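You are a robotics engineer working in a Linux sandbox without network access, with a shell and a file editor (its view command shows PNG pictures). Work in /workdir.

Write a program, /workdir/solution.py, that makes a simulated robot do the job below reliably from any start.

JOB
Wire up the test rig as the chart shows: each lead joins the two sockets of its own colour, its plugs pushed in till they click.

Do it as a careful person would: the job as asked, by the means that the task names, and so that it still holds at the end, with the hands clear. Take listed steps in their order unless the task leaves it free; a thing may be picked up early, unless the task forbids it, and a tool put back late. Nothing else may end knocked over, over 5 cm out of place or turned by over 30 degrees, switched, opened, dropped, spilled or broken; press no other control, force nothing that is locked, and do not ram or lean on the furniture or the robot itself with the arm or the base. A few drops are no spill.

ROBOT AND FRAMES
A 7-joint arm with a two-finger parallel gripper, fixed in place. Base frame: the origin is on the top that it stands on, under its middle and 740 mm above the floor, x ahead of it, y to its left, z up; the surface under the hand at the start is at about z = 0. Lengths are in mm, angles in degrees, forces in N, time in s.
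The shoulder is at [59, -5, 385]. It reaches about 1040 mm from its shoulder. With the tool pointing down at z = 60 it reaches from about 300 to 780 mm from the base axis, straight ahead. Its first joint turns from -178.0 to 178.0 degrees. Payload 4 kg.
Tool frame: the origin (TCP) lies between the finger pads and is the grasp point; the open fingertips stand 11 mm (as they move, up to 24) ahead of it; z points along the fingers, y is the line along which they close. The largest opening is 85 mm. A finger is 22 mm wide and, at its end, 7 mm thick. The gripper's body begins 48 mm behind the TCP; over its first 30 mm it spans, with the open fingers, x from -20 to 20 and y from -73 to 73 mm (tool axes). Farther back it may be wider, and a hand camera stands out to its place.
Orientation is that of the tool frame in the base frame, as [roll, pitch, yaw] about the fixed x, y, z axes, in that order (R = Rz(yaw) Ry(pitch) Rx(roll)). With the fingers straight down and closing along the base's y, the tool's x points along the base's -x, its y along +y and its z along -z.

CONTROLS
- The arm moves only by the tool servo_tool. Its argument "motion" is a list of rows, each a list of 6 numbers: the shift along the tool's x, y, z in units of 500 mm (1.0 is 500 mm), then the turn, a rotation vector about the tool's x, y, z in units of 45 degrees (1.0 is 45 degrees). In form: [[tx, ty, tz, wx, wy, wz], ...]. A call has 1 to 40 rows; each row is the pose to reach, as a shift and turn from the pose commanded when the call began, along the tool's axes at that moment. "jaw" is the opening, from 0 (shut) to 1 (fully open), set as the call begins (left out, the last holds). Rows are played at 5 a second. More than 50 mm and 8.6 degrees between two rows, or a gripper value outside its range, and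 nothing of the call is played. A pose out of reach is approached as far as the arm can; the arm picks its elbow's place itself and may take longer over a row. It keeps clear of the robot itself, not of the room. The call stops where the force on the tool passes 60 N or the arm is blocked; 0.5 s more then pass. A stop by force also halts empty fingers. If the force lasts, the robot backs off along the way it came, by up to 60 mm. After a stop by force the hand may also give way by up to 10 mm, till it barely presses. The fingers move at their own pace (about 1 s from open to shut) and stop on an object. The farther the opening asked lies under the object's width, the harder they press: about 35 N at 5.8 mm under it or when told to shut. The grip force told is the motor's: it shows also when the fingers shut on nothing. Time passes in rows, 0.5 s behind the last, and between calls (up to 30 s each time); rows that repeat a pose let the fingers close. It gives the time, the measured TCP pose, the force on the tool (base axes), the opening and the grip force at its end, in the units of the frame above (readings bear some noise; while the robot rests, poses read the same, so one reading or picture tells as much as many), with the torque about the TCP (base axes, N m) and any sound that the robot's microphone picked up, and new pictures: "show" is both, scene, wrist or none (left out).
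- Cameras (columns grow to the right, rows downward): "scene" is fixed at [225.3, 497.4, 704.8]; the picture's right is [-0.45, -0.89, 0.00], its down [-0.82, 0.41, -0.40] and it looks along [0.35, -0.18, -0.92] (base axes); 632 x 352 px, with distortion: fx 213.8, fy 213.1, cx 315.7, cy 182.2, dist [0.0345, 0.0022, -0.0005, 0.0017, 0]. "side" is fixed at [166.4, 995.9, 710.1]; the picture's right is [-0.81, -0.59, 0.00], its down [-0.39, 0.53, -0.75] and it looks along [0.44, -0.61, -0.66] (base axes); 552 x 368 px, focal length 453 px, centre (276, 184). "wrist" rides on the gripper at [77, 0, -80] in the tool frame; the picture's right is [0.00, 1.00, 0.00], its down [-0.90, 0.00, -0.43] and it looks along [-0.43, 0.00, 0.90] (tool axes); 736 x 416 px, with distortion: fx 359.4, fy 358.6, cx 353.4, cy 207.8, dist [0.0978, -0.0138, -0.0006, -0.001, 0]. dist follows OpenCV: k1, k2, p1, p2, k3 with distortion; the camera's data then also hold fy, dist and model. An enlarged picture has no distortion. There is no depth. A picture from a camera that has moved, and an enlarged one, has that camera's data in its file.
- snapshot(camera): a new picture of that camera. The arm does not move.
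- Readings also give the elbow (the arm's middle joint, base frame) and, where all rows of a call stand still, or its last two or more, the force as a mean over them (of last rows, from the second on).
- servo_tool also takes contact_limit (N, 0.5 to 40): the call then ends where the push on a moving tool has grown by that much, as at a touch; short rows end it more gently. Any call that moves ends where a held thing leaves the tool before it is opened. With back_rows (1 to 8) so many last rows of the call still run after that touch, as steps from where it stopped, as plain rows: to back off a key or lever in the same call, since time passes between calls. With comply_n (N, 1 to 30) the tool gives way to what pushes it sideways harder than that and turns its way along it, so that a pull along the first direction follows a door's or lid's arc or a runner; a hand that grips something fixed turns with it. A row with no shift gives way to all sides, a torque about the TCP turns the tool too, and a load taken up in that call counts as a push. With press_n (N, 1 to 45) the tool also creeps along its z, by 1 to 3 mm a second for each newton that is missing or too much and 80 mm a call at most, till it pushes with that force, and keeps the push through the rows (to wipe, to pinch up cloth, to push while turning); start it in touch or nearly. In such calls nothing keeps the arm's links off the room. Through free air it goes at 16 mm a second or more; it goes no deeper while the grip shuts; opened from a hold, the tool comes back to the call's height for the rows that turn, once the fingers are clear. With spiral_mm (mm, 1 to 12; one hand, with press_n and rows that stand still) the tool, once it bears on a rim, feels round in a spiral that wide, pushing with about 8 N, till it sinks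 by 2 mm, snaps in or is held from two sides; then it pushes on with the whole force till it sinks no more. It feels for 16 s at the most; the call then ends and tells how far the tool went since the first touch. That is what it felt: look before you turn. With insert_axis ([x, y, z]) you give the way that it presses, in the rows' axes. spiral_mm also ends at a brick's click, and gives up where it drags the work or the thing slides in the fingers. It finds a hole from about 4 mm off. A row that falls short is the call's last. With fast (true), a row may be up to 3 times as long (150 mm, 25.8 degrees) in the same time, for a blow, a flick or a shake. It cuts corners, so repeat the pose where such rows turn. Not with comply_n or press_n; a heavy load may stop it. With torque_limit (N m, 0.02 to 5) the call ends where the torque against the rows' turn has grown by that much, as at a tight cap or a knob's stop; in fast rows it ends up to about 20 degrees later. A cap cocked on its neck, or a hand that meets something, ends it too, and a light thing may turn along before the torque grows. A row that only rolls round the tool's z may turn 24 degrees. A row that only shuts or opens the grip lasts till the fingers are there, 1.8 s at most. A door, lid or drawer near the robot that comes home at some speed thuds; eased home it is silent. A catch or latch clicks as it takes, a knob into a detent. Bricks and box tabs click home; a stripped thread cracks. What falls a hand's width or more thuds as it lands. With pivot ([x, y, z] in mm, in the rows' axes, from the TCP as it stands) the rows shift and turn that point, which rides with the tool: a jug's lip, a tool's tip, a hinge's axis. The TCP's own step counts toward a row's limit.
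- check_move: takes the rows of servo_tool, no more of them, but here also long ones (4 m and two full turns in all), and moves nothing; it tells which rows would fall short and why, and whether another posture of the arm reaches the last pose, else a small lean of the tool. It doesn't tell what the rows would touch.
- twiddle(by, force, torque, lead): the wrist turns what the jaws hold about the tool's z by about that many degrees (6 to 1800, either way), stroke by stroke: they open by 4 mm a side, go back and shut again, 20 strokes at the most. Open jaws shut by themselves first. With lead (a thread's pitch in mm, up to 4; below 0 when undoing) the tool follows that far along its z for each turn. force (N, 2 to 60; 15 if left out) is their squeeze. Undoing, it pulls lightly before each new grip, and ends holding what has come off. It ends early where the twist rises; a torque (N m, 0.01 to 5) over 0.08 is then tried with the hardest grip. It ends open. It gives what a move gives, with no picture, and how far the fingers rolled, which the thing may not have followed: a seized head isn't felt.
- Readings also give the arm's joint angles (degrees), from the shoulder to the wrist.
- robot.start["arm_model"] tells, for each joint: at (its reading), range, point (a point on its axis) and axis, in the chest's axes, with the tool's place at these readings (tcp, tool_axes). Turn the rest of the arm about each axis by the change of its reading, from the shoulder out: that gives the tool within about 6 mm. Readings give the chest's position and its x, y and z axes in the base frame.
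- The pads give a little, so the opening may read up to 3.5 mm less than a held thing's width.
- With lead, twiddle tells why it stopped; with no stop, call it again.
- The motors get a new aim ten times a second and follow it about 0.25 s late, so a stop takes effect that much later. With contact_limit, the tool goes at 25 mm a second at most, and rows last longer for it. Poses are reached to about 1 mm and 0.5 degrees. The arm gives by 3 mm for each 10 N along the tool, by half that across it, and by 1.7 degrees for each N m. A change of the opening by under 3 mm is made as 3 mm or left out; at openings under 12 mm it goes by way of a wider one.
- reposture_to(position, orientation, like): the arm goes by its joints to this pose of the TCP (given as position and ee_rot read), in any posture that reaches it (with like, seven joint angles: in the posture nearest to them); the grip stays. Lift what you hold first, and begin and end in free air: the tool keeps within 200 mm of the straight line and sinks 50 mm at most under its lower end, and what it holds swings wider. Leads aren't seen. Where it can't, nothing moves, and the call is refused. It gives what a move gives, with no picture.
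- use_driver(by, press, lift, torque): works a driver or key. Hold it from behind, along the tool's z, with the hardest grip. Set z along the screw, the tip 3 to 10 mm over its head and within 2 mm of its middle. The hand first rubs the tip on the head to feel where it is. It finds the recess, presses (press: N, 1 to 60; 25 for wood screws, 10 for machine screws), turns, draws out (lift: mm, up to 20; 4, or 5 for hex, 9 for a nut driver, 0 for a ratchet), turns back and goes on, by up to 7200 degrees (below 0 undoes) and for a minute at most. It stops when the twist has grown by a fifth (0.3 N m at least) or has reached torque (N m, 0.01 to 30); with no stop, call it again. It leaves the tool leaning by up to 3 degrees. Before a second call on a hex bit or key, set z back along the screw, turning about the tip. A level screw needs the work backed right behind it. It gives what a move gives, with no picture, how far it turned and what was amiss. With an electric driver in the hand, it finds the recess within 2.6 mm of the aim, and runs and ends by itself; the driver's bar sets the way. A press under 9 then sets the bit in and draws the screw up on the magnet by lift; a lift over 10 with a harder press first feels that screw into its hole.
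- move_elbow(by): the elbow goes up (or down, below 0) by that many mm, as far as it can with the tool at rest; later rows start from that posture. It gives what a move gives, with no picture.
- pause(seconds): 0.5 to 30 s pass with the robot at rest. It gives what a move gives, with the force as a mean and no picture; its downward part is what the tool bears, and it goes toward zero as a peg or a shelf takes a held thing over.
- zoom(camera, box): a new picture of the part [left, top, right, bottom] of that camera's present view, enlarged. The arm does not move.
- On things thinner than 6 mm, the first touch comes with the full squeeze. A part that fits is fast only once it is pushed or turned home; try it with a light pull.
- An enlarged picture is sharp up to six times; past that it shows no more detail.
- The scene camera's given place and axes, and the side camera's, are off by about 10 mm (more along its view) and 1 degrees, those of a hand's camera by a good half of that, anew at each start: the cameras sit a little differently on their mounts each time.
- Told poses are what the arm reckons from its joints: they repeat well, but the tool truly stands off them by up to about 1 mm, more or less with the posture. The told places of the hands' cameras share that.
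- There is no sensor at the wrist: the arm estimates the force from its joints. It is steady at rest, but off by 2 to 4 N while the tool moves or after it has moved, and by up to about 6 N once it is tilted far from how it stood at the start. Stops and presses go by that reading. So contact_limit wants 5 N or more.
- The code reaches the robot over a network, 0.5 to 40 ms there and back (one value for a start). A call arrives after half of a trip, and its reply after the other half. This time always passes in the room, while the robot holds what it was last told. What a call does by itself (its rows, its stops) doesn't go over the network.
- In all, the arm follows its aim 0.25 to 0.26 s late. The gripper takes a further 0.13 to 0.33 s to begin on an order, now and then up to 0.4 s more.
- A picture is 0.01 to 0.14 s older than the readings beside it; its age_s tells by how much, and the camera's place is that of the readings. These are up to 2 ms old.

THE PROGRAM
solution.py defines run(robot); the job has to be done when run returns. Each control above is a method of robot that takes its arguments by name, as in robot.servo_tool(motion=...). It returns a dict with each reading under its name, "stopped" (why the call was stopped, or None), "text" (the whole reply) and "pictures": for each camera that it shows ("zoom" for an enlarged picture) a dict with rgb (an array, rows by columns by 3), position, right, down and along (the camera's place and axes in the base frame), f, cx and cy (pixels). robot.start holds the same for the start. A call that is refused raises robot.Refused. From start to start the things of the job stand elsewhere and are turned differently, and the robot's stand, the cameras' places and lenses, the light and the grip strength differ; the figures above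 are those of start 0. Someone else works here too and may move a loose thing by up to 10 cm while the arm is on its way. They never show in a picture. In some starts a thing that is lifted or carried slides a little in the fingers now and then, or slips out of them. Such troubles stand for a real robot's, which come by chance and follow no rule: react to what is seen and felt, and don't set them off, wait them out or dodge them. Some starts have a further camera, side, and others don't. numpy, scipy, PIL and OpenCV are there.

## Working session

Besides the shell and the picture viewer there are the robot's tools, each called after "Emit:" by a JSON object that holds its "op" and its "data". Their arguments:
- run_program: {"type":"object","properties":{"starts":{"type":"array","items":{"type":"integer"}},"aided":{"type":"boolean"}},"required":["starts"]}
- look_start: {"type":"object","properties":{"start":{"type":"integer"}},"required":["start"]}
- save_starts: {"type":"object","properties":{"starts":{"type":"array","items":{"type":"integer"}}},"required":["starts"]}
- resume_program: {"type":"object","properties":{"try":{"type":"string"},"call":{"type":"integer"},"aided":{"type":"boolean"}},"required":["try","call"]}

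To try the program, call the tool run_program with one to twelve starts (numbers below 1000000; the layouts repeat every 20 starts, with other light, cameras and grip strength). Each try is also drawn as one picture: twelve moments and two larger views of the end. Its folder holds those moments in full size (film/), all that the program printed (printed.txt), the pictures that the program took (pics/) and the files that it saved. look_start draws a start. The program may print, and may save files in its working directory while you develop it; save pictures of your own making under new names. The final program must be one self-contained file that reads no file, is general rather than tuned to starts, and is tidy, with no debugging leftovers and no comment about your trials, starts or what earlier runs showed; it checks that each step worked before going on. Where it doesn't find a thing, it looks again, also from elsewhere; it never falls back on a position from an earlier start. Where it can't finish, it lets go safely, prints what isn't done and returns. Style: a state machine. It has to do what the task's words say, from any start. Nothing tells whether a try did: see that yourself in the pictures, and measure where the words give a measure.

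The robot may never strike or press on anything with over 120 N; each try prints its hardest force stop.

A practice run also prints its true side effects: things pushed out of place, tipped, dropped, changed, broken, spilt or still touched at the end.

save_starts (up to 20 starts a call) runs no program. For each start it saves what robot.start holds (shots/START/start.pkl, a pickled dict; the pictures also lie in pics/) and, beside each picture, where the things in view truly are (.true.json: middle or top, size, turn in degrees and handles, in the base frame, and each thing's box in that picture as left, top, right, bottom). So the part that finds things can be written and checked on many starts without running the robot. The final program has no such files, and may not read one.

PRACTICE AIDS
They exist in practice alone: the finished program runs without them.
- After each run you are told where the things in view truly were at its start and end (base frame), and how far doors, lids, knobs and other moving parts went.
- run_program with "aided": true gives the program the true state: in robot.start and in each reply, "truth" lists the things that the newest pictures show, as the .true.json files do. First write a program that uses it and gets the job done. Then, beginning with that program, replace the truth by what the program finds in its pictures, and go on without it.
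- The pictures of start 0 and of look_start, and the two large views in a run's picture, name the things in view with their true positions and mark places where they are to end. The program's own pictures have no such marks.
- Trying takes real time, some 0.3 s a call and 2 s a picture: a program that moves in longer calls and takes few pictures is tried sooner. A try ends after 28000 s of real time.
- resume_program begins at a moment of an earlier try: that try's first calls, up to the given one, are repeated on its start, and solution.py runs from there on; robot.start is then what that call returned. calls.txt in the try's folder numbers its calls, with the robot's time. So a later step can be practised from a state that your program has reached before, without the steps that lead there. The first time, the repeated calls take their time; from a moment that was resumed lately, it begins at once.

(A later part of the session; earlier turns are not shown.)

View /workdir/dev/a.png

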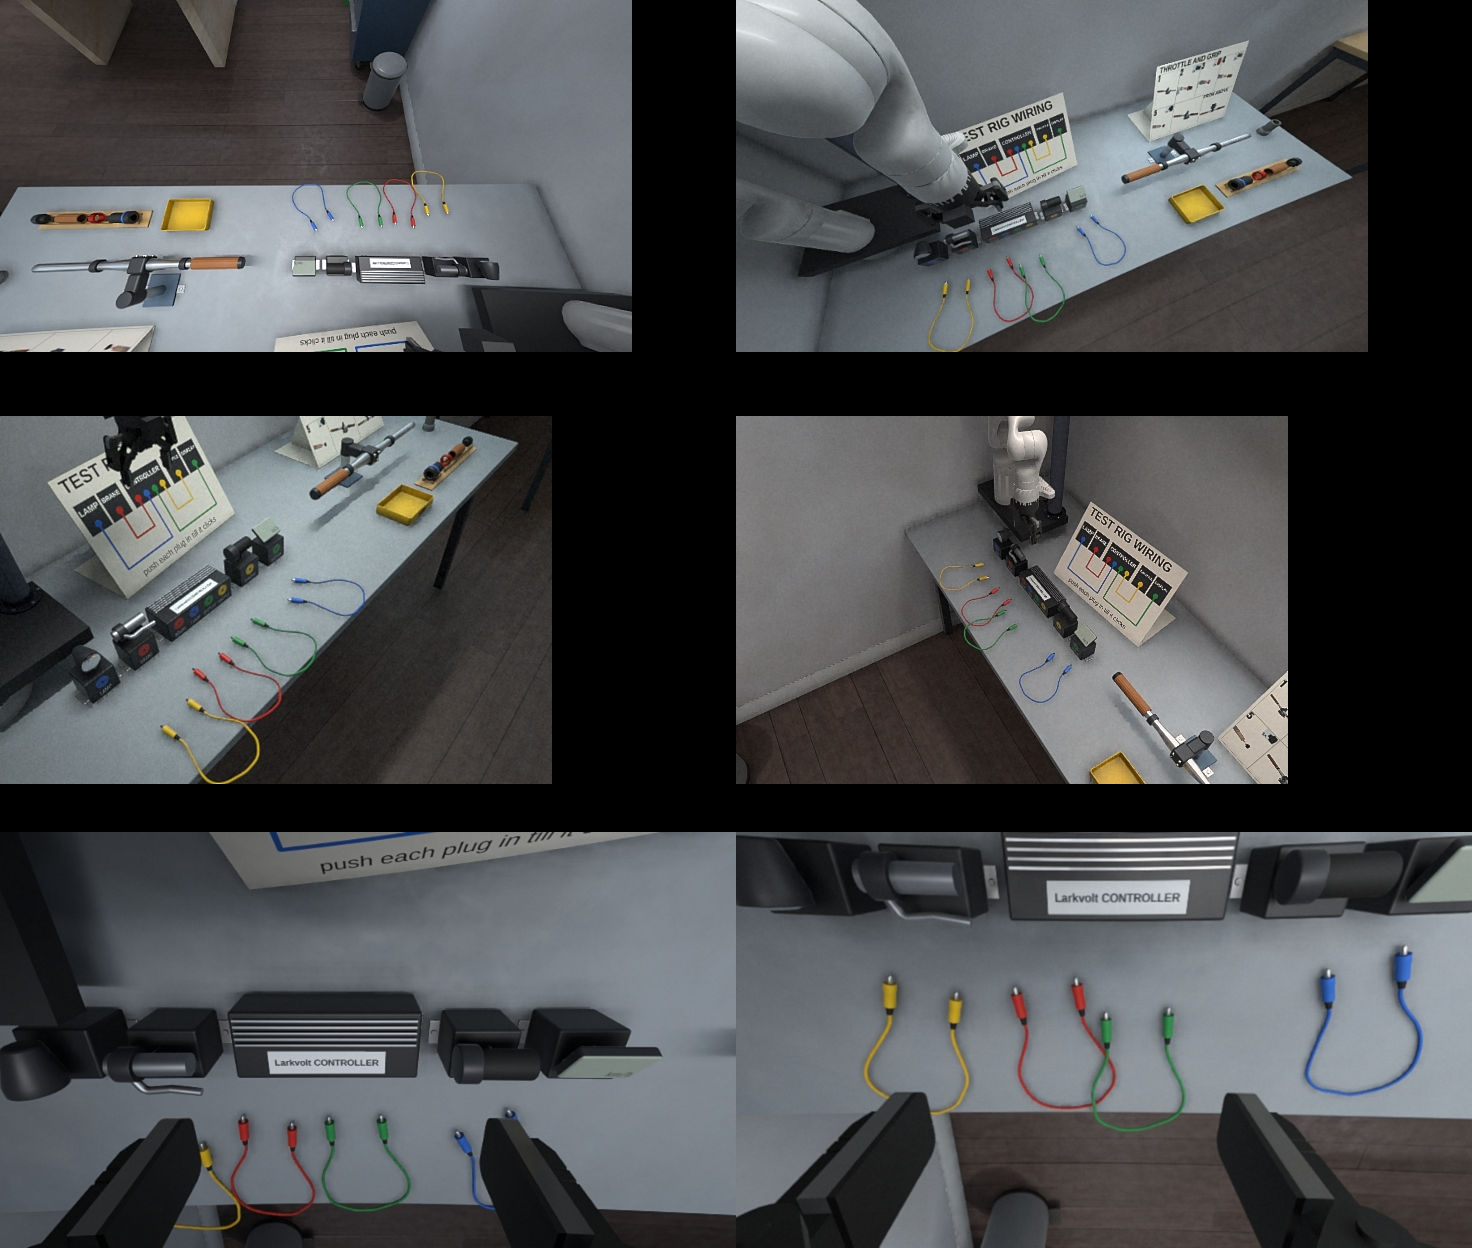

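```bash
cd /workdir; cat > dev/base.py <<'EOF'
import numpy as np, cv2, pickle
from scipy.spatial.transform import Rotation as Rot
UP=np.array([0,0,1.])
def rot_of(r): return Rot.from_euler('xyz', r['ee_rot'], degrees=True).as_matrix()
def tool_rot(az, lean=0.0):
    # tool x points to azimuth az; fingers lean toward -x by lean
    a=np.radians(az); l=np.radians(lean)
    n=np.array([np.cos(a),np.sin(a),0])
    z=-UP*np.cos(l)-n*np.sin(l); x=n*np.cos(l)-UP*np.sin(l)
    return np.column_stack([x,np.cross(z,x),z])
class Arm:
    def __init__(s,robot):
        s.robot=robot; s.take(robot.start); s.n=0
    def take(s,r):
        s.r=r; s.p=np.array(r['position'],float); s.R=rot_of(r); return r
    def move(s,p,R=None,step=40,turn=7,hold=0,**kw):
        R=s.R if R is None else R
        d=s.R.T@(np.array(p,float)-s.p); w=Rot.from_matrix(s.R.T@R).as_rotvec(degrees=True)
        n=int(max(1,np.ceil(np.linalg.norm(d)/step),np.ceil(np.linalg.norm(w)/turn)))
        rows=[list(np.r_[d/500,w/45]*(i+1)/n) for i in range(n)]
        rows+= [rows[-1]]*hold
        r=s.take(s.robot.servo_tool(motion=rows,**kw))
        print('move',np.round(p,1),'->',r['position'],r['ee_rot'],r['stopped'],r['joint angles'],r['elbow'],r['contact_force'],r['time'])
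        return r
    def save(s,r,name):
        pickle.dump(r,open(name+'.pkl','wb'))
EOF
cat dev/base.py > solution.py; cat >> solution.py <<'EOF'
def run(robot):
    a=Arm(robot)
    a.move([a.p[0],a.p[1],380])
    r=a.move([450,400,330],tool_rot(90),show='both'); a.save(r,'v0'); print(r['text'])
    r=a.move([450,400,200],tool_rot(90,20),show='wrist'); a.save(r,'v1')
    r=a.move([450,400,110],tool_rot(90,40),show='wrist'); a.save(r,'v2')
    r=robot.zoom(camera='wrist',box=[220,60,520,230]); a.save(r,'z2'); print(r['text']); print({k:v for k,v in r['pictures']['zoom'].items() if k!='rgb'}, r['pictures']['zoom']['rgb'].shape)
    r=a.move([600,400,110],tool_rot(90,40),show='wrist'); a.save(r,'v3')
    r=a.move([300,400,110],tool_rot(90,40),show='wrist'); a.save(r,'v4')
    r=a.move([299,446,60],tool_rot(90,0),show='wrist'); a.save(r,'v5')
    r=robot.zoom(camera='wrist',box=[270,100,470,300]); a.save(r,'z5')
    r=a.move([299,446,120],tool_rot(90,0))
    r=a.move([400,330,130],tool_rot(170,35),show='wrist'); a.save(r,'v6')
    r=a.move([560,340,130],tool_rot(170,35),show='wrist'); a.save(r,'v7')
EOF
```

```text
(no output)
```

Emit:
{"op": "run_program", "data": {"starts": [0], "aided": true}}

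```text
start 0: the program ran to its end; ended at 20 s after 12 calls; force stops 0; side effects: none; picture: runs/002_start0/film.png
truly, at the start (base frame, mm): blue lead middle [262.0, 544.0, 1.0]; blue plug middle [299.0, 446.0, 6.0], turned -178.0 degrees; blue plug middle [231.0, 443.0, 6.0], turned -178.0 degrees; red lead middle [523.0, 522.0, 3.0]; red plug middle [544.0, 420.0, 6.0], turned 172.0 degrees; red plug middle [476.0, 428.0, 6.0], turned 172.0 degrees; yellow lead middle [684.0, 564.0, -2.0]; yellow plug middle [702.0, 461.0, 6.0], turned 171.0 degrees; yellow plug middle [634.0, 471.0, 6.0], turned 171.0 degrees; green lead middle [455.0, 463.0, 3.0]; green plug middle [476.0, 360.0, 6.0], turned 172.0 degrees; green plug middle [408.0, 369.0, 6.0], turned 172.0 degrees; wiring chart middle [442.0, 40.0, 133.0], turned 162.0 degrees
truly, at the end (base frame, mm): blue lead middle [262.0, 544.0, 1.0]; blue plug middle [299.0, 446.0, 6.0], turned -178.0 degrees; blue plug middle [231.0, 443.0, 6.0], turned -178.0 degrees; red lead middle [523.0, 522.0, 3.0]; red plug middle [544.0, 420.0, 6.0], turned 172.0 degrees; red plug middle [476.0, 428.0, 6.0], turned 172.0 degrees; yellow lead middle [684.0, 564.0, -2.0]; yellow plug middle [702.0, 461.0, 6.0], turned 171.0 degrees; yellow plug middle [634.0, 471.0, 6.0], turned 171.0 degrees; green lead middle [455.0, 463.0, 3.0]; green plug middle [476.0, 360.0, 6.0], turned 172.0 degrees; green plug middle [408.0, 369.0, 6.0], turned 172.0 degrees; wiring chart middle [442.0, 40.0, 133.0], turned 162.0 degrees
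move [537.5  82.2 380. ] -> [537.5, 81.9, 380.8] [180.0, 0.2, -179.9] None [-17.0, 31.9, -45.7, 77.8, 22.7, 79.4, 151.7] [267.1, -71.0, 745.1] [-1.2, -0.4, -0.4] 1.1
move [450 400 330] -> [449.4, 400.8, 328.7] [-179.8, 0.0, 89.8] None [34.7, 39.4, -21.8, 66.8, 13.9, 76.3, 34.6] [282.0, 146.0, 711.0] [0.3, -0.5, 0.5] 4.5
time: 4.5
position: [449.4, 400.8, 328.7]
ee_rot: [-179.8, 0.0, 89.8]
contact_force: [0.3, -0.5, 0.5]
moment: [0.12, 0.12, -0.05]
grip_width: 85.3
gripper_force: 0.0
joint angles: [34.7, 39.4, -21.8, 66.8, 13.9, 76.3, 34.6]
elbow: [282.0, 146.0, 711.0]
joints allow a turn about the tool's z of: [250.0, -160.0]
chest position: [-0.1, -0.1, 384.7]
chest axes: [[1.0, 0.0001, 0.0], [-0.0001, 1.0, 0.0], [0.0, 0.0, 1.0]]
move [450 400 200] -> [451.5, 399.2, 200.9] [179.8, 20.2, 90.1] None [46.7, 57.4, -13.8, 56.7, 23.1, 84.5, 28.4] [307.2, 253.9, 613.0] [-0.4, -0.5, 2.0] 5.8
move [450 400 110] -> [448.9, 400.7, 110.1] [-179.9, 39.9, 90.0] None [55.5, 81.8, -6.9, 26.6, 27.4, 106.3, 30.9] [299.9, 339.9, 445.0] [-0.8, 0.5, 1.0] 7.1
2.48 times; it has an f, cx and cy of its own
{'position': array([448.5, 510.5, 121.1]), 'right': array([ 1.0e+00, -4.0e-04, -1.1e-03]), 'down': array([ 9.000e-04, -4.182e-01,  9.084e-01]), 'along': array([-9.000e-04, -9.084e-01, -4.181e-01]), 'f': 890.3, 'cx': 328.2, 'cy': 360.9, 'age_s': 0.028} (416, 736, 3)
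move [600 400 110] -> [487.3, 399.1, 109.7] [-180.0, 39.7, 90.0] None [54.3, 92.3, -4.3, 1.6, 29.3, 117.8, 41.1] [310.1, 338.2, 368.1] [-2.3, 0.6, 0.3] 9.0
move [300 400 110] -> [300.9, 400.4, 110.5] [-179.9, 39.8, 90.1] None [63.7, 69.7, -10.5, 57.3, 21.9, 92.7, 12.5] [239.8, 351.1, 532.0] [-1.1, -0.3, 1.5] 11.9
move [299 446  60] -> [298.4, 444.9, 59.7] [179.7, 0.1, 89.8] None [52.2, 55.0, -15.8, 94.0, 24.0, 34.3, 8.2] [275.0, 267.9, 628.0] [0.2, 1.4, -0.3] 14.4
move [299 446 120] -> [299.1, 446.3, 119.9] [-179.9, 0.2, 90.3] None [50.0, 49.0, -19.1, 93.0, 21.6, 41.9, 10.9] [267.0, 239.1, 663.0] [-0.8, 1.9, -1.3] 15.5
move [400 330 130] -> [399.2, 329.1, 130.0] [179.8, 34.8, 169.7] None [62.3, 45.1, -4.0, 116.7, 79.5, 37.0, 31.3] [203.1, 260.9, 682.0] [0.6, 1.3, 0.2] 18.6
move [560 340 130] -> [560.7, 340.6, 129.6] [-179.5, 35.1, 170.4] None [45.6, 51.4, -5.0, 96.5, 72.9, 35.0, 59.0] [294.1, 231.2, 648.1] [-0.3, 0.8, 1.0] 20.2
```

```bash
cd /workdir; ls -R runs/002_start0; cat runs/002_start0/calls.txt | cut -c1-200
```

```text
runs/002_start0:
calls.txt
film
film.png
pics
printed.txt
solution.py
v0.pkl
v1.pkl
v2.pkl
v3.pkl
v4.pkl
v5.pkl
v6.pkl
v7.pkl
z2.pkl
z5.pkl

runs/002_start0/film:
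00_0s.png
01_0s.png
02_4s.png
03_4s.png
04_4s.png
05_12s.png
06_12s.png
07_19s.png
08_19s.png
09_19s.png
10_20s.png
11_20s.png

runs/002_start0/pics:
000_scene.json
000_scene.png
000_side.json
000_side.png
000_wrist.json
000_wrist.png
002_scene.json
002_scene.png
002_wrist.json
002_wrist.png
003_wrist.json
003_wrist.png
004_wrist.json
004_wrist.png
005_zoom.json
005_zoom.png
006_wrist.json
006_wrist.png
007_wrist.json
007_wrist.png
009_wrist.json
009_wrist.png
010_zoom.json
010_zoom.png
012_wrist.json
012_wrist.png
014_wrist.json
014_wrist.png
1 1.1 s servo_tool
2 4.5 s servo_tool
3 5.8 s servo_tool
4 7.1 s servo_tool
5 7.1 s zoom
6 9.0 s servo_tool
7 11.9 s servo_tool
8 14.4 s servo_tool
9 14.4 s zoom
10 15.5 s servo_tool
11 18.6 s servo_tool
12 20.2 s servo_tool
```

```bash
cd /workdir; cat > dev/mont.py <<'EOF'
import sys,cv2,numpy as np,os
def mont(files,out,cols=2,w=736,h=416):
    ims=[]
    for f in files:
        im=cv2.imread(f) if isinstance(f,str) else f
        sc=min(w/im.shape[1],h/im.shape[0]); im=cv2.resize(im,None,fx=sc,fy=sc,interpolation=cv2.INTER_AREA if sc<1 else cv2.INTER_CUBIC)
        c=np.zeros((h,w,3),np.uint8); c[:im.shape[0],:im.shape[1]]=im[:h,:w]
        if isinstance(f,str): cv2.putText(c,os.path.basename(f)[:-4],(4,16),0,.5,(0,255,255),1)
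        ims.append(c)
    while len(ims)%cols: ims.append(ims[0]*0)
    cv2.imwrite(out,np.vstack([np.hstack(ims[i:i+cols]) for i in range(0,len(ims),cols)]))
if __name__=='__main__':
    mont(sys.argv[3:],sys.argv[1],int(sys.argv[2]))
EOF
P=runs/002_start0/pics; python3 dev/mont.py dev/a.png 2 $P/002_wrist.png $P/003_wrist.png $P/004_wrist.png $P/005_zoom.png $P/006_wrist.png $P/007_wrist.png;  python3 dev/mont.py dev/b.png 2 $P/009_wrist.png $P/010_zoom.png $P/012_wrist.png $P/014_wrist.png
```

```text
(no output)
```

View /workdir/dev/a.png

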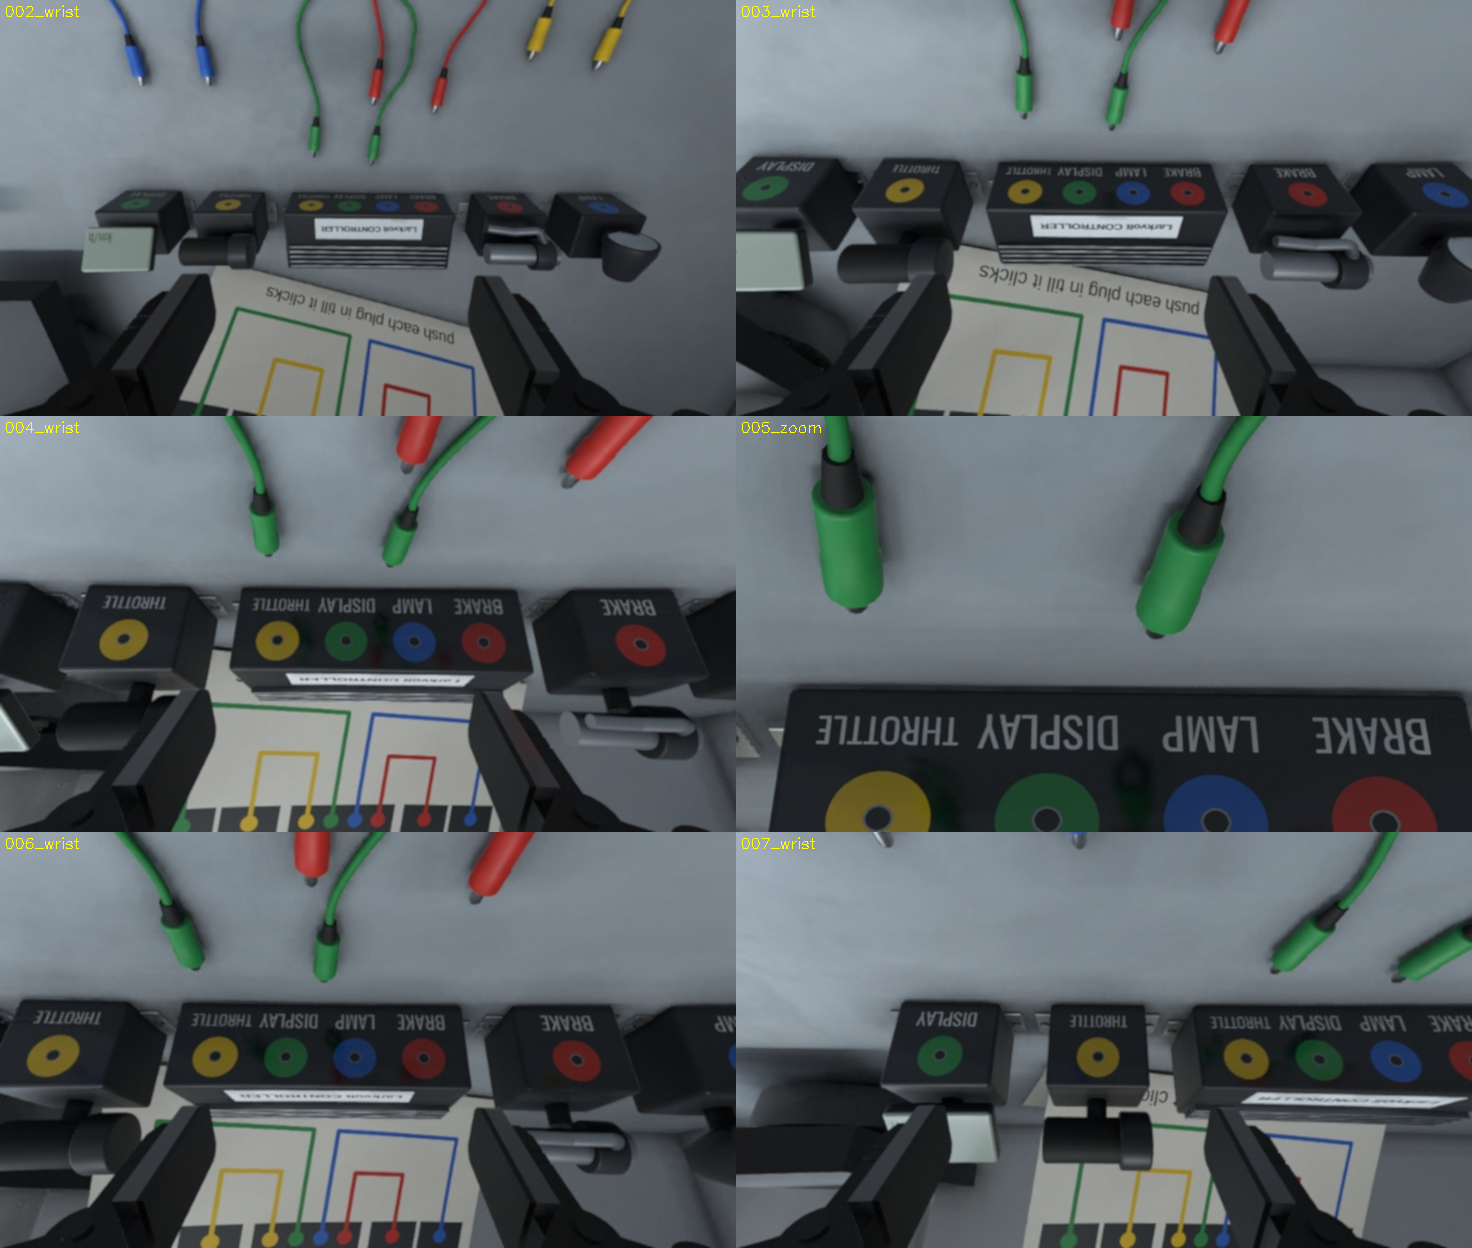

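View /workdir/dev/b.png

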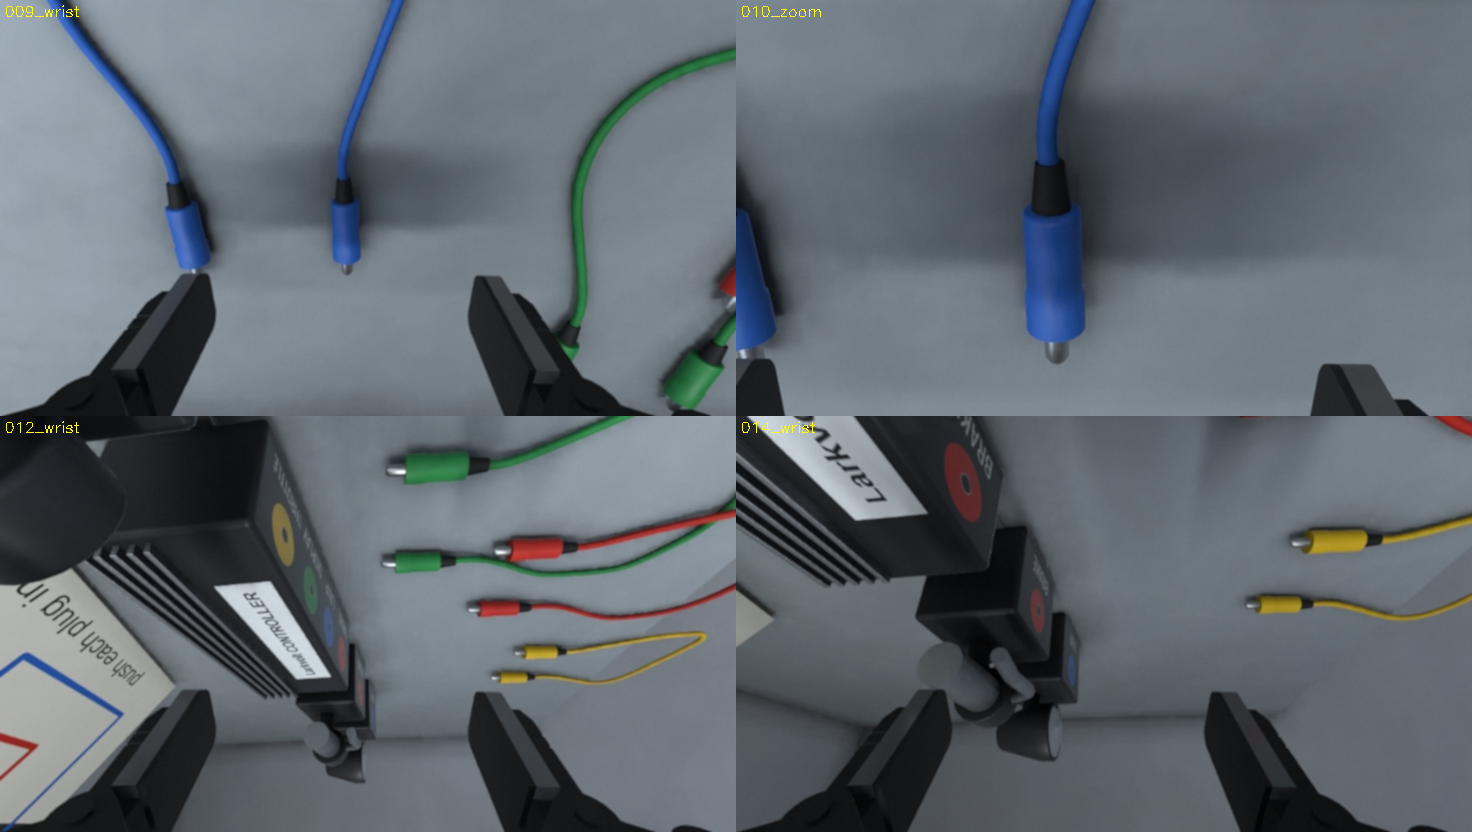

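```bash
cd /workdir; cat > dev/t1.py <<'EOF'
import sys; sys.path.insert(0,'dev')
from base import *
from scipy.optimize import least_squares
D='runs/002_start0/'
def undist(p,uv):
    K=np.array([[p['f'],0,p['cx']],[0,p.get('fy',p['f']),p['cy']],[0,0,1]])
    return cv2.undistortPoints(np.array(uv,float).reshape(-1,1,2),K,np.array(p.get('dist',np.zeros(5)),float)).reshape(-1,2)
HUE={'red':(172,8),'yellow':(16,34),'green':(55,88),'blue':(100,122)}
for n in ['v0','v1','v2','v3','v4','v6','v7']:
    r=pickle.load(open(D+n+'.pkl','rb')); p=r['pictures']['wrist']
    R=rot_of(r); print(n, np.round(R.T@(p['position']-r['position']),2), np.round(R.T@p['along'],4), np.round(R.T@p['right'],4))
    hsv=cv2.cvtColor(p['rgb'],cv2.COLOR_RGB2HSV)
    for c,(a,b) in HUE.items():
        h=hsv[...,0]; m=((h>=a)&(h<=b) if a<b else (h>=a)|(h<=b))&(hsv[...,1]>110)&(hsv[...,2]>45)
        cs,_=cv2.findContours(m.astype(np.uint8),cv2.RETR_EXTERNAL,cv2.CHAIN_APPROX_NONE)
        for k in cs:
            if len(k)<20: continue
            e=cv2.fitEllipse(k); A=cv2.contourArea(k)
            if abs(A/(np.pi*e[1][0]*e[1][1]/4)-1)<0.04 and A>60:
                x,y=e[0]; 
                u=undist(p,[e[0]])[0]; d=p['right']*u[0]+p['down']*u[1]+p['along']
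                print('  ',c,np.round(e[0],1),np.round(e[1],1),hsv[int(y),int(x+e[1][1]*.3)],np.round(p['position']+d*(33-p['position'][2])/d[2],1))
EOF
python3 dev/t1.py
```

```text
v0 [ 7.65e+01 -4.00e-02 -7.94e+01] [-4.289e-01  8.000e-04  9.033e-01] [ 3.e-04  1.e+00 -6.e-04]
   red [509.5 206.8] [ 8. 24.] [179 139  86] [625.4 300.1  33. ]
   red [425.8 206.2] [ 8.8 21.9] [179 145  88] [531.4 301.   33. ]
   yellow [310.6 205.2] [ 9.1 22. ] [ 25 159 101] [399.  302.6  33. ]
   yellow [227.6 204.5] [ 8.6 23.6] [ 24 153 105] [305.2 303.6  33. ]
   blue [603.4 207.5] [ 9.5 31. ] [111 151  93] [725.6 298.9  33. ]
   blue [387.1 205.8] [11.4 24. ] [110 162  96] [487.1 301.7  33. ]
v1 [ 76.97  -0.35 -79.25] [-4.285e-01  9.000e-04  9.035e-01] [ 4.e-04  1.e+00 -9.e-04]
   red [571.2 194. ] [21.3 40. ] [  0 167  98] [627.4 294.5  33. ]
   red [451.2 193.3] [22.5 34.8] [  0 170  99] [532.4 295.7  33. ]
   yellow [288.8 191.5] [23.3 34.7] [ 24 187 116] [399.5 297.8  33. ]
   yellow [168.4 190.1] [22.6 39. ] [ 24 181 121] [305.2 298.9  33. ]
   green [343.  192.2] [22.6 32.8] [ 70 152  77] [443.7 297.1  33. ]
   green [ 29.1 188. ] [18.4 44.7] [ 71 138  89] [205.5 300.3  33. ]
   blue [709.2 194.7] [21.6 50.5] [110 176 106] [729.1 293.   33. ]
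   blue [396.9 192.6] [24.7 35.3] [111 183 106] [488.  296.6  33. ]
v2 [ 76.87  -0.14 -79.39] [-4.284e-01  7.000e-04  9.037e-01] [-0.e+00  1.e+00 -7.e-04]
   red [640.4 228.9] [37.2 53.5] [  0 172  98] [632.1 285.8  33. ]
   red [483.2 226.5] [37.5 45.1] [179 169  86] [533.9 288.7  33. ]
   yellow [277.  224.3] [39.1 44.5] [ 25 190 110] [398.9 292.3  33. ]
   yellow [123.3 223.1] [37.6 51.1] [ 24 177 121] [304.8 294.9  33. ]
   green [345.6 224.7] [38.1 41.5] [ 71 150  68] [443.5 291.6  33. ]
   blue [414.  225.6] [40. 44.] [110 183  92] [488.6 290.   33. ]
v3 [ 77.1   -0.3  -79.34] [-4.293e-01  2.000e-04  9.031e-01] [-1.e-04  1.e+00 -3.e-04]
   red [576.4 228.4] [37.9 50.6] [  0 177  92] [630.9 286.4  33. ]
   red [423.2 226.3] [39.  43.3] [  0 165  79] [532.9 289.3  33. ]
   yellow [214.7 224.3] [39.  47.1] [ 24 189 109] [398.4 293.1  33. ]
   yellow [ 52.7 223.5] [37.4 55. ] [ 24 178 116] [304.3 295.4  33. ]
   green [285.4 225. ] [38.5 43.4] [ 72 158  71] [442.9 291.6  33. ]
   blue [354.6 225.5] [40.5 43. ] [110 185  87] [487.9 290.5  33. ]
v4 [ 76.74  -0.25 -79.43] [-4.290e-01 -6.000e-04  9.033e-01] [-8.e-04  1.e+00  2.e-04]
   yellow [509.8 226.8] [38.3 47.2] [ 25 185  99] [403.3 287.   33. ]
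   yellow [361.6 224.6] [39.3 42.6] [ 25 183  96] [305.9 290.1  33. ]
   green [582.6 227.5] [36.2 48.6] [ 71 151  71] [448.9 286.4  33. ]
   green [203.7 223.1] [37.3 46. ] [ 71 155  74] [204.3 292.9  33. ]
   blue [659.4 228.9] [38.2 56.1] [109 186 100] [495.7 284.8  33. ]
v6 [ 77.34  -0.62 -79.7 ] [-4.298e-01  7.000e-04  9.029e-01] [-7.0e-04  1.0e+00 -1.3e-03]
v7 [ 77.54  -0.4  -79.55] [-4.298e-01  3.000e-04  9.030e-01] [-1.1e-03  1.0e+00 -9.0e-04]
   red [226.2  65.9] [29.  79.7] [103  39  46] [539.8 293.6  33. ]
```

```bash
cd /workdir; cat >> dev/t1.py <<'EOF'
print()
obs=[]
names=['gD','yT','yC','gC','bC','rC','rB','bL']; X0=[205,305,399,443,488,532,627,727]
for n in ['v0','v1','v2','v3','v4']:
    r=pickle.load(open(D+n+'.pkl','rb')); p=r['pictures']['wrist']
    hsv=cv2.cvtColor(p['rgb'],cv2.COLOR_RGB2HSV)
    for c,(a,b) in HUE.items():
        h=hsv[...,0]; m=((h>=a)&(h<=b) if a<b else (h>=a)|(h<=b))&(hsv[...,1]>110)&(hsv[...,2]>45)
        cs,_=cv2.findContours(m.astype(np.uint8),cv2.RETR_EXTERNAL,cv2.CHAIN_APPROX_NONE)
        for k in cs:
            if len(k)<20: continue
            e=cv2.fitEllipse(k); A=cv2.contourArea(k)
            if abs(A/(np.pi*e[1][0]*e[1][1]/4)-1)<0.04 and A>60:
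                u=undist(p,[e[0]])[0]; d=p['right']*u[0]+p['down']*u[1]+p['along']
                q=p['position']+d*(33-p['position'][2])/d[2]
                i=np.argmin(abs(np.array(X0)-q[0])); obs.append((p,i,u))
def res(x):
    P=x[6:].reshape(-1,3); o=[]
    for p,i,u in obs:
        C=np.column_stack([p['right'],p['down'],p['along']])
        c=Rot.from_rotvec(x[3:6],degrees=True).as_matrix().T@(C.T@(P[i]-p['position'])-x[:3])
        o+=list((c[:2]/c[2]-u)*360)
    return np.r_[o,x[:3]/10,x[3:6]/1]
x0=np.r_[np.zeros(6),np.array([[x,295,33] for x in X0]).ravel()]
s=least_squares(res,x0); print(np.round(s.x[:6],2)); print(np.round(s.x[6:].reshape(-1,3),1)); print(np.round(s.fun,1))
print(np.round(np.sqrt(np.diag(np.linalg.inv(s.jac.T@s.jac)))*.5,2))
EOF
python3 dev/t1.py | tail -25
```

```text
   yellow [361.6 224.6] [39.3 42.6] [ 25 183  96] [305.9 290.1  33. ]
   green [582.6 227.5] [36.2 48.6] [ 71 151  71] [448.9 286.4  33. ]
   green [203.7 223.1] [37.3 46. ] [ 71 155  74] [204.3 292.9  33. ]
   blue [659.4 228.9] [38.2 56.1] [109 186 100] [495.7 284.8  33. ]
v6 [ 77.34  -0.62 -79.7 ] [-4.298e-01  7.000e-04  9.029e-01] [-7.0e-04  1.0e+00 -1.3e-03]
v7 [ 77.54  -0.4  -79.55] [-4.298e-01  3.000e-04  9.030e-01] [-1.1e-03  1.0e+00 -9.0e-04]
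   red [226.2  65.9] [29.  79.7] [103  39  46] [539.8 293.6  33. ]

[-0.07  0.43 -3.28 -1.01  0.23 -0.64]
[[206.5 296.   40.5]
 [306.8 296.7  40.7]
 [400.8 296.9  40.7]
 [444.7 296.7  40.5]
 [488.7 297.   40.6]
 [532.7 296.7  40.4]
 [626.5 296.9  40.5]
 [725.2 297.9  41.6]]
[ 0.1  0.3 -0.1  0.3  0.   0.1 -0.3  0.1 -0.   0.   0.2  0.2 -0.  -0.2
 -0.1 -0.3 -0.1 -0.2  0.  -0.3 -0.1 -0.2 -0.   0.   0.  -0.   0.  -0.2
  0.4  0.2  0.1  0.2  0.   0.2 -0.2  0.3  0.1  0.4  0.1  0.2 -0.4 -0.1
 -0.  -0.1  0.1  0.1  0.3 -0.1  0.  -0.2 -0.2 -0.1 -0.  -0.2  0.1 -0.
 -0.1 -0.   0.  -0.  -0.  -0.1 -0.   0.  -0.3 -1.   0.2 -0.6]
[4.98 2.17 1.34 0.31 0.07 0.06 5.03 1.46 1.32 5.01 1.12 1.38 5.   1.12
 1.38 5.   1.13 1.37 5.01 1.11 1.39 5.01 1.16 1.41 5.04 1.1  1.45 5.27
 1.52 2.16]
```

```bash
cd /workdir; cat > dev/base.py <<'EOF'
import numpy as np, cv2, pickle
from scipy.spatial.transform import Rotation as Rot
UP=np.array([0,0,1.])
def rot_of(r): return Rot.from_euler('xyz', r['ee_rot'], degrees=True).as_matrix()
def tool_rot(az, lean=0.0, roll=0.0):
    a=np.radians(az); l=np.radians(lean)
    n=np.array([np.cos(a),np.sin(a),0])
    z=-UP*np.cos(l)-n*np.sin(l); x=n*np.cos(l)-UP*np.sin(l)
    return Rot.from_rotvec(n*roll,degrees=True).as_matrix()@np.column_stack([x,np.cross(z,x),z])
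class Arm:
    def __init__(s,robot):
        s.robot=robot; s.take(robot.start); s.cp,s.cR=s.p,s.R; s.n=0
    def take(s,r):
        s.r=r; s.p=np.array(r['position'],float); s.R=rot_of(r); return r
    def move(s,p=None,R=None,step=40,turn=7,hold=0,**kw):
        R=s.cR if R is None else R
        p=s.cp if p is None else np.array(p,float)
        d=s.cR.T@(p-s.cp); w=Rot.from_matrix(s.cR.T@R).as_rotvec(degrees=True)
        n=int(max(1,np.ceil(np.linalg.norm(d)/step),np.ceil(np.linalg.norm(w)/turn)))
        rows=[list(np.r_[d/500,w/45]*(i+1)/n) for i in range(n)]
        rows+= [rows[-1]]*hold
        r=s.take(s.robot.servo_tool(motion=rows,**kw))
        s.cp,s.cR=(s.p,s.R) if r['stopped'] or 'press_n' in kw else (p,R)
        print('move',np.round(p,1),'err',np.round(s.p-p,1),np.round(Rot.from_matrix(s.R@R.T).as_rotvec(degrees=True),1),r['stopped'],r['joint angles'],r['contact_force'],r['grip_width'],r['gripper_force'],r['time'],r.get('sound'))
        return r
    def save(s,r,name):
        pickle.dump(r,open(name+'.pkl','wb'))
EOF
cat dev/base.py > solution.py; cat >> solution.py <<'EOF'
def run(robot):
    a=Arm(robot)
    a.move([a.p[0],a.p[1],380])
    a.move([299,446,250],tool_rot(92))
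    r=a.move([299,449,60],jaw=0.3,show='wrist'); a.save(r,'g0')
    r=a.move([299,449,35],show='wrist'); a.save(r,'g1')
    r=a.move([299,449,15],contact_limit=6,step=2); print(r['text'])
    r=a.move(a.p+[0,0,2.5],show='wrist')
    r=a.move(jaw=0,show='wrist'); a.save(r,'g2'); print(r['text'])
    r=a.move(a.cp+[0,0,100],show='both'); a.save(r,'g3')
    r=robot.zoom(camera='wrist',box=[240,150,460,400]); a.save(r,'z3')
    robot.snapshot(camera='side')
    r=a.move([488.7,420,130],tool_rot(90),show='wrist');robot.snapshot(camera='side')
    r=a.move([488.7,345,59],tool_rot(90),show='wrist'); a.save(r,'g4');robot.snapshot(camera='side')
    r=robot.zoom(camera='wrist',box=[240,150,460,400]); a.save(r,'z4')
    r=a.move([488.7,305,59],contact_limit=6,step=2,show='wrist'); print(r['text']); a.save(r,'g5')
    r=robot.zoom(camera='wrist',box=[240,150,460,400]); a.save(r,'z5')
    r=a.move(hold=5,press_n=25,spiral_mm=5,insert_axis=[-1,0,0],show='wrist'); print(r['text']); a.save(r,'g6'); print({k:v for k,v in r.items() if k not in('pictures','truth','text')})
    r=robot.zoom(camera='wrist',box=[240,150,460,400]); a.save(r,'z6')
    r=a.move(jaw=0.3,show='wrist')
    r=a.move(a.cp+[0,0,100],show='wrist');robot.snapshot(camera='side')
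    r=a.move([400,440,300],jaw=1,show='wrist')
EOF
```

```text
(no output)
```

Emit:
{"op": "run_program", "data": {"starts": [0], "aided": true}}

```text
start 0: the program ran to its end; ended at 30 s after 23 calls; force stops 0; side effects: none; picture: runs/003_start0/film.png
truly, at the start (base frame, mm): blue lead middle [262.0, 544.0, 1.0]; blue plug middle [299.0, 446.0, 6.0], turned -178.0 degrees; blue plug middle [231.0, 443.0, 6.0], turned -178.0 degrees; red lead middle [523.0, 522.0, 3.0]; red plug middle [544.0, 420.0, 6.0], turned 172.0 degrees; red plug middle [476.0, 428.0, 6.0], turned 172.0 degrees; yellow lead middle [684.0, 564.0, -2.0]; yellow plug middle [702.0, 461.0, 6.0], turned 171.0 degrees; yellow plug middle [634.0, 471.0, 6.0], turned 171.0 degrees; green lead middle [455.0, 463.0, 3.0]; green plug middle [476.0, 360.0, 6.0], turned 172.0 degrees; green plug middle [408.0, 369.0, 6.0], turned 172.0 degrees; wiring chart middle [442.0, 40.0, 133.0], turned 162.0 degrees
truly, at the end (base frame, mm): blue lead middle [444.0, 454.0, 17.0]; blue plug middle [492.0, 314.0, 41.0], turned -180.0 degrees; blue plug middle [297.0, 450.0, 6.0], turned 109.0 degrees; red lead middle [523.0, 522.0, 3.0]; red plug middle [544.0, 420.0, 6.0], turned 172.0 degrees; red plug middle [476.0, 428.0, 6.0], turned 172.0 degrees; yellow lead middle [684.0, 564.0, -2.0]; yellow plug middle [702.0, 461.0, 6.0], turned 171.0 degrees; yellow plug middle [634.0, 471.0, 6.0], turned 171.0 degrees; green lead middle [455.0, 463.0, 3.0]; green plug middle [476.0, 360.0, 6.0], turned 172.0 degrees; green plug middle [408.0, 369.0, 6.0], turned 172.0 degrees; wiring chart middle [442.0, 40.0, 133.0], turned 162.0 degrees
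, 86.7, 23.2, 39.1, 35.0]
elbow: [377.9, 158.1, 611.0]
joints allow a turn about the tool's z of: [270.0, -170.0]
chest position: [-0.1, -0.1, 384.7]
chest axes: [[1.0, 0.0, 0.0], [0.0, 1.0, 0.0], [0.0, 0.0, 1.0]]
stopped in row 14: the force on the tool changed by as much as was asked; the commanded pose now lies on the row's line, as far along as the tool got
move [487.8 325.4  59.7] err [  4.  -10.9   1.7] [ 4.8 -1.   0.9] stopped in row 6: it sank and bears again, or is held from two sides; the commanded pose is now the measured one [22.4, 56.3, -19.3, 91.6, 23.6, 32.4, 38.1] [0.6, 3.2, -0.7] 12.4 34.9 24.7 None
time: 24.7
position: [491.8, 314.5, 61.4]
ee_rot: [179.0, -4.8, 90.9]
contact_force: [0.6, 3.2, -0.7]
mean force: [0.62, 10.45, -1.28]
moment: [-0.25, 0.18, 0.02]
grip_width: 12.4
gripper_force: 34.9
joint angles: [22.4, 56.3, -19.3, 91.6, 23.6, 32.4, 38.1]
elbow: [384.7, 128.0, 620.0]
joints allow a turn about the tool's z of: [280.0, -170.0]
the tool went since the first touch: [4.2, -10.7, 2.1]
chest position: [-0.1, -0.1, 384.7]
chest axes: [[1.0, -0.0001, 0.0], [0.0001, 1.0, 0.0], [0.0, 0.0, 1.0]]
heard: snap
stopped in row 6: it sank and bears again, or is held from two sides; the commanded pose is now the measured one
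{'stopped': 'stopped in row 6: it sank and bears again, or is held from two sides; the commanded pose is now the measured one', 'time': 24.7, 'position': [491.8, 314.5, 61.4], 'ee_rot': [179.0, -4.8, 90.9], 'contact_force': [0.6, 3.2, -0.7], 'mean force': [0.62, 10.45, -1.28], 'moment': [-0.25, 0.18, 0.02], 'grip_width': 12.4, 'gripper_force': 34.9, 'joint angles': [22.4, 56.3, -19.3, 91.6, 23.6, 32.4, 38.1], 'elbow': [384.7, 128.0, 620.0], "joints allow a turn about the tool's z of": [280.0, -170.0], 'the tool went since the first touch': [4.2, -10.7, 2.1], 'chest position': [-0.1, -0.1, 384.7], 'chest axes': [[1.0, -0.0001, 0.0], [0.0001, 1.0, 0.0], [0.0, 0.0, 1.0]], 'heard': 'snap', 'stopped in row 6': 'it sank and bears again, or is held from two sides; the commanded pose is now the measured one'}
move [491.8 314.5  61.4] err [ 0.8 -0.3  0.3] [0. 0. 0.] None [22.3, 56.4, -19.3, 91.5, 23.6, 32.4, 38.2] [0.4, 2.1, -1.2] 25.2 0.1 26.8 None
move [491.8 314.5 161.4] err [ 0.6 -0.5  0.9] [0. 0. 0.] None [19.6, 46.4, -24.0, 90.0, 20.0, 44.2, 40.6] [0.4, 1.9, -0.6] 25.2 0.1 28.1 None
move [400. 440. 300.] err [ 0.2 -0.6  0.4] [-0.3 -0.  -0.1] None [36.4, 38.1, -26.2, 76.4, 15.6, 64.9, 27.5] [0.4, -0.2, -0.9] 85.3 0.1 29.9 None
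```

```bash
cd /workdir; grep -E "^move|mean force|heard" runs/003_start0/printed.txt | cut -c1-330; ls runs/003_start0/pics/*.png | xargs -n1 basename | tr '\n' ' '
```

```text
move [537.5  82.2 380. ] err [ 0.  -0.3  0.8] [ 0.  -0.1  0. ] None [-17.0, 31.9, -45.7, 77.8, 22.7, 79.4, 151.7] [-1.2, -0.4, -0.4] 85.3 0.0 1.1 None
move [299. 446. 250.] err [-0.5  0.2  0.1] [-0.1 -0.4 -0.3] None [48.8, 37.1, -21.6, 87.1, 15.5, 58.7, 17.1] [0.4, 0.1, 0.6] 85.3 0.0 4.3 None
move [299. 449.  60.] err [ 0.1 -0.4 -1. ] [0.1 0.1 0. ] None [52.5, 55.2, -15.1, 93.3, 22.0, 34.4, 12.2] [-0.3, -0.3, 0.6] 25.6 0.0 5.8 None
move [299. 449.  35.] err [ 0.3  0.1 -0.1] [0.2 0.  0. ] None [53.1, 57.9, -14.1, 93.1, 22.7, 31.8, 11.7] [-0.4, 1.2, 0.8] 25.6 0.0 6.5 None
move [299. 449.  15.] err [ 0.  -0.6  9.4] [ 0.1  0.  -0. ] stopped in row 8: the force on the tool changed by as much as was asked; the commanded pose now lies on the row's line, as far along as the tool got [53.5, 59.0, -13.5, 93.0, 23.0, 30.6, 11.4] [-0.4, 1.2, 1.3] 25.2 0.1 8.8 None
move [299.  448.4  26.9] err [ 0.1  0.1 -0.3] [0.1 0.  0. ] None [53.4, 58.8, -13.6, 93.1, 23.0, 30.8, 11.4] [0.5, 1.4, -0.2] 25.6 0.1 9.5 None
move [299.  448.4  26.9] err [ 0.1  0.1 -0.4] [0.1 0.  0. ] None [53.4, 58.8, -13.6, 93.1, 23.0, 30.8, 11.4] [0.5, 1.4, -0.2] 12.4 34.8 10.8 None
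mean force: [0.47, 1.38, -0.21]
move [299.  448.4 126.9] err [-0.2  0.1  0.5] [-0.1  0.1  0. ] None [50.9, 48.1, -18.0, 92.7, 19.8, 42.5, 14.0] [-0.6, 0.0, -1.5] 12.4 35.0 11.9 None
move [488.7 420.  130. ] err [-0.5  0.9  0. ] [-0.2 -0.1 -0.2] None [35.3, 57.2, -19.1, 70.1, 19.7, 55.8, 32.5] [-0.4, 1.4, -0.5] 12.4 34.7 14.3 None
move [488.7 345.   59. ] err [-0.8  0.2  0. ] [-0.2 -0.2 -0.2] None [29.4, 58.7, -17.0, 83.8, 22.8, 40.9, 33.8] [-1.3, 2.2, -0.8] 12.4 35.0 15.6 None
move [488.7 305.   59. ] err [-0.9 20.4  0.7] [-0. -0. -0.] stopped in row 14: the force on the tool changed by as much as was asked; the commanded pose now lies on the row's line, as far along as the tool got [27.3, 57.7, -17.1, 86.7, 23.2, 39.1, 35.0] [0.1, 2.5, -0.2] 12.4 35.2 19.1 None
move [487.8 325.4  59.7] err [  4.  -10.9   1.7] [ 4.8 -1.   0.9] stopped in row 6: it sank and bears again, or is held from two sides; the commanded pose is now the measured one [22.4, 56.3, -19.3, 91.6, 23.6, 32.4, 38.1] [0.6, 3.2, -0.7] 12.4 34.9 24.7 None
mean force: [0.62, 10.45, -1.28]
heard: snap
{'stopped': 'stopped in row 6: it sank and bears again, or is held from two sides; the commanded pose is now the measured one', 'time': 24.7, 'position': [491.8, 314.5, 61.4], 'ee_rot': [179.0, -4.8, 90.9], 'contact_force': [0.6, 3.2, -0.7], 'mean force': [0.62, 10.45, -1.28], 'moment': [-0.25, 0.18, 0.02], 'grip_width': 12.4, '
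move [491.8 314.5  61.4] err [ 0.8 -0.3  0.3] [0. 0. 0.] None [22.3, 56.4, -19.3, 91.5, 23.6, 32.4, 38.2] [0.4, 2.1, -1.2] 25.2 0.1 26.8 None
move [491.8 314.5 161.4] err [ 0.6 -0.5  0.9] [0. 0. 0.] None [19.6, 46.4, -24.0, 90.0, 20.0, 44.2, 40.6] [0.4, 1.9, -0.6] 25.2 0.1 28.1 None
move [400. 440. 300.] err [ 0.2 -0.6  0.4] [-0.3 -0.  -0.1] None [36.4, 38.1, -26.2, 76.4, 15.6, 64.9, 27.5] [0.4, -0.2, -0.9] 85.3 0.1 29.9 None
000_scene.png 000_side.png 000_wrist.png 003_wrist.png 005_wrist.png 007_wrist.png 008_wrist.png 010_scene.png 010_wrist.png 011_zoom.png 012_side.png 013_wrist.png 014_side.png 015_wrist.png 016_side.png 017_zoom.png 018_wrist.png 020_zoom.png 021_wrist.png 023_zoom.png 024_wrist.png 025_wrist.png 026_side.png 027_wrist.png 
```

```bash
cd /workdir; P=runs/003_start0/pics; python3 dev/mont.py dev/a.png 2 $P/007_wrist.png $P/008_wrist.png $P/010_wrist.png $P/011_zoom.png $P/015_wrist.png $P/017_zoom.png $P/020_zoom.png $P/023_zoom.png;  python3 dev/mont.py dev/b.png 2 $P/012_side.png $P/014_side.png $P/016_side.png $P/026_side.png $P/025_wrist.png $P/027_wrist.png
```

```text
(no output)
```

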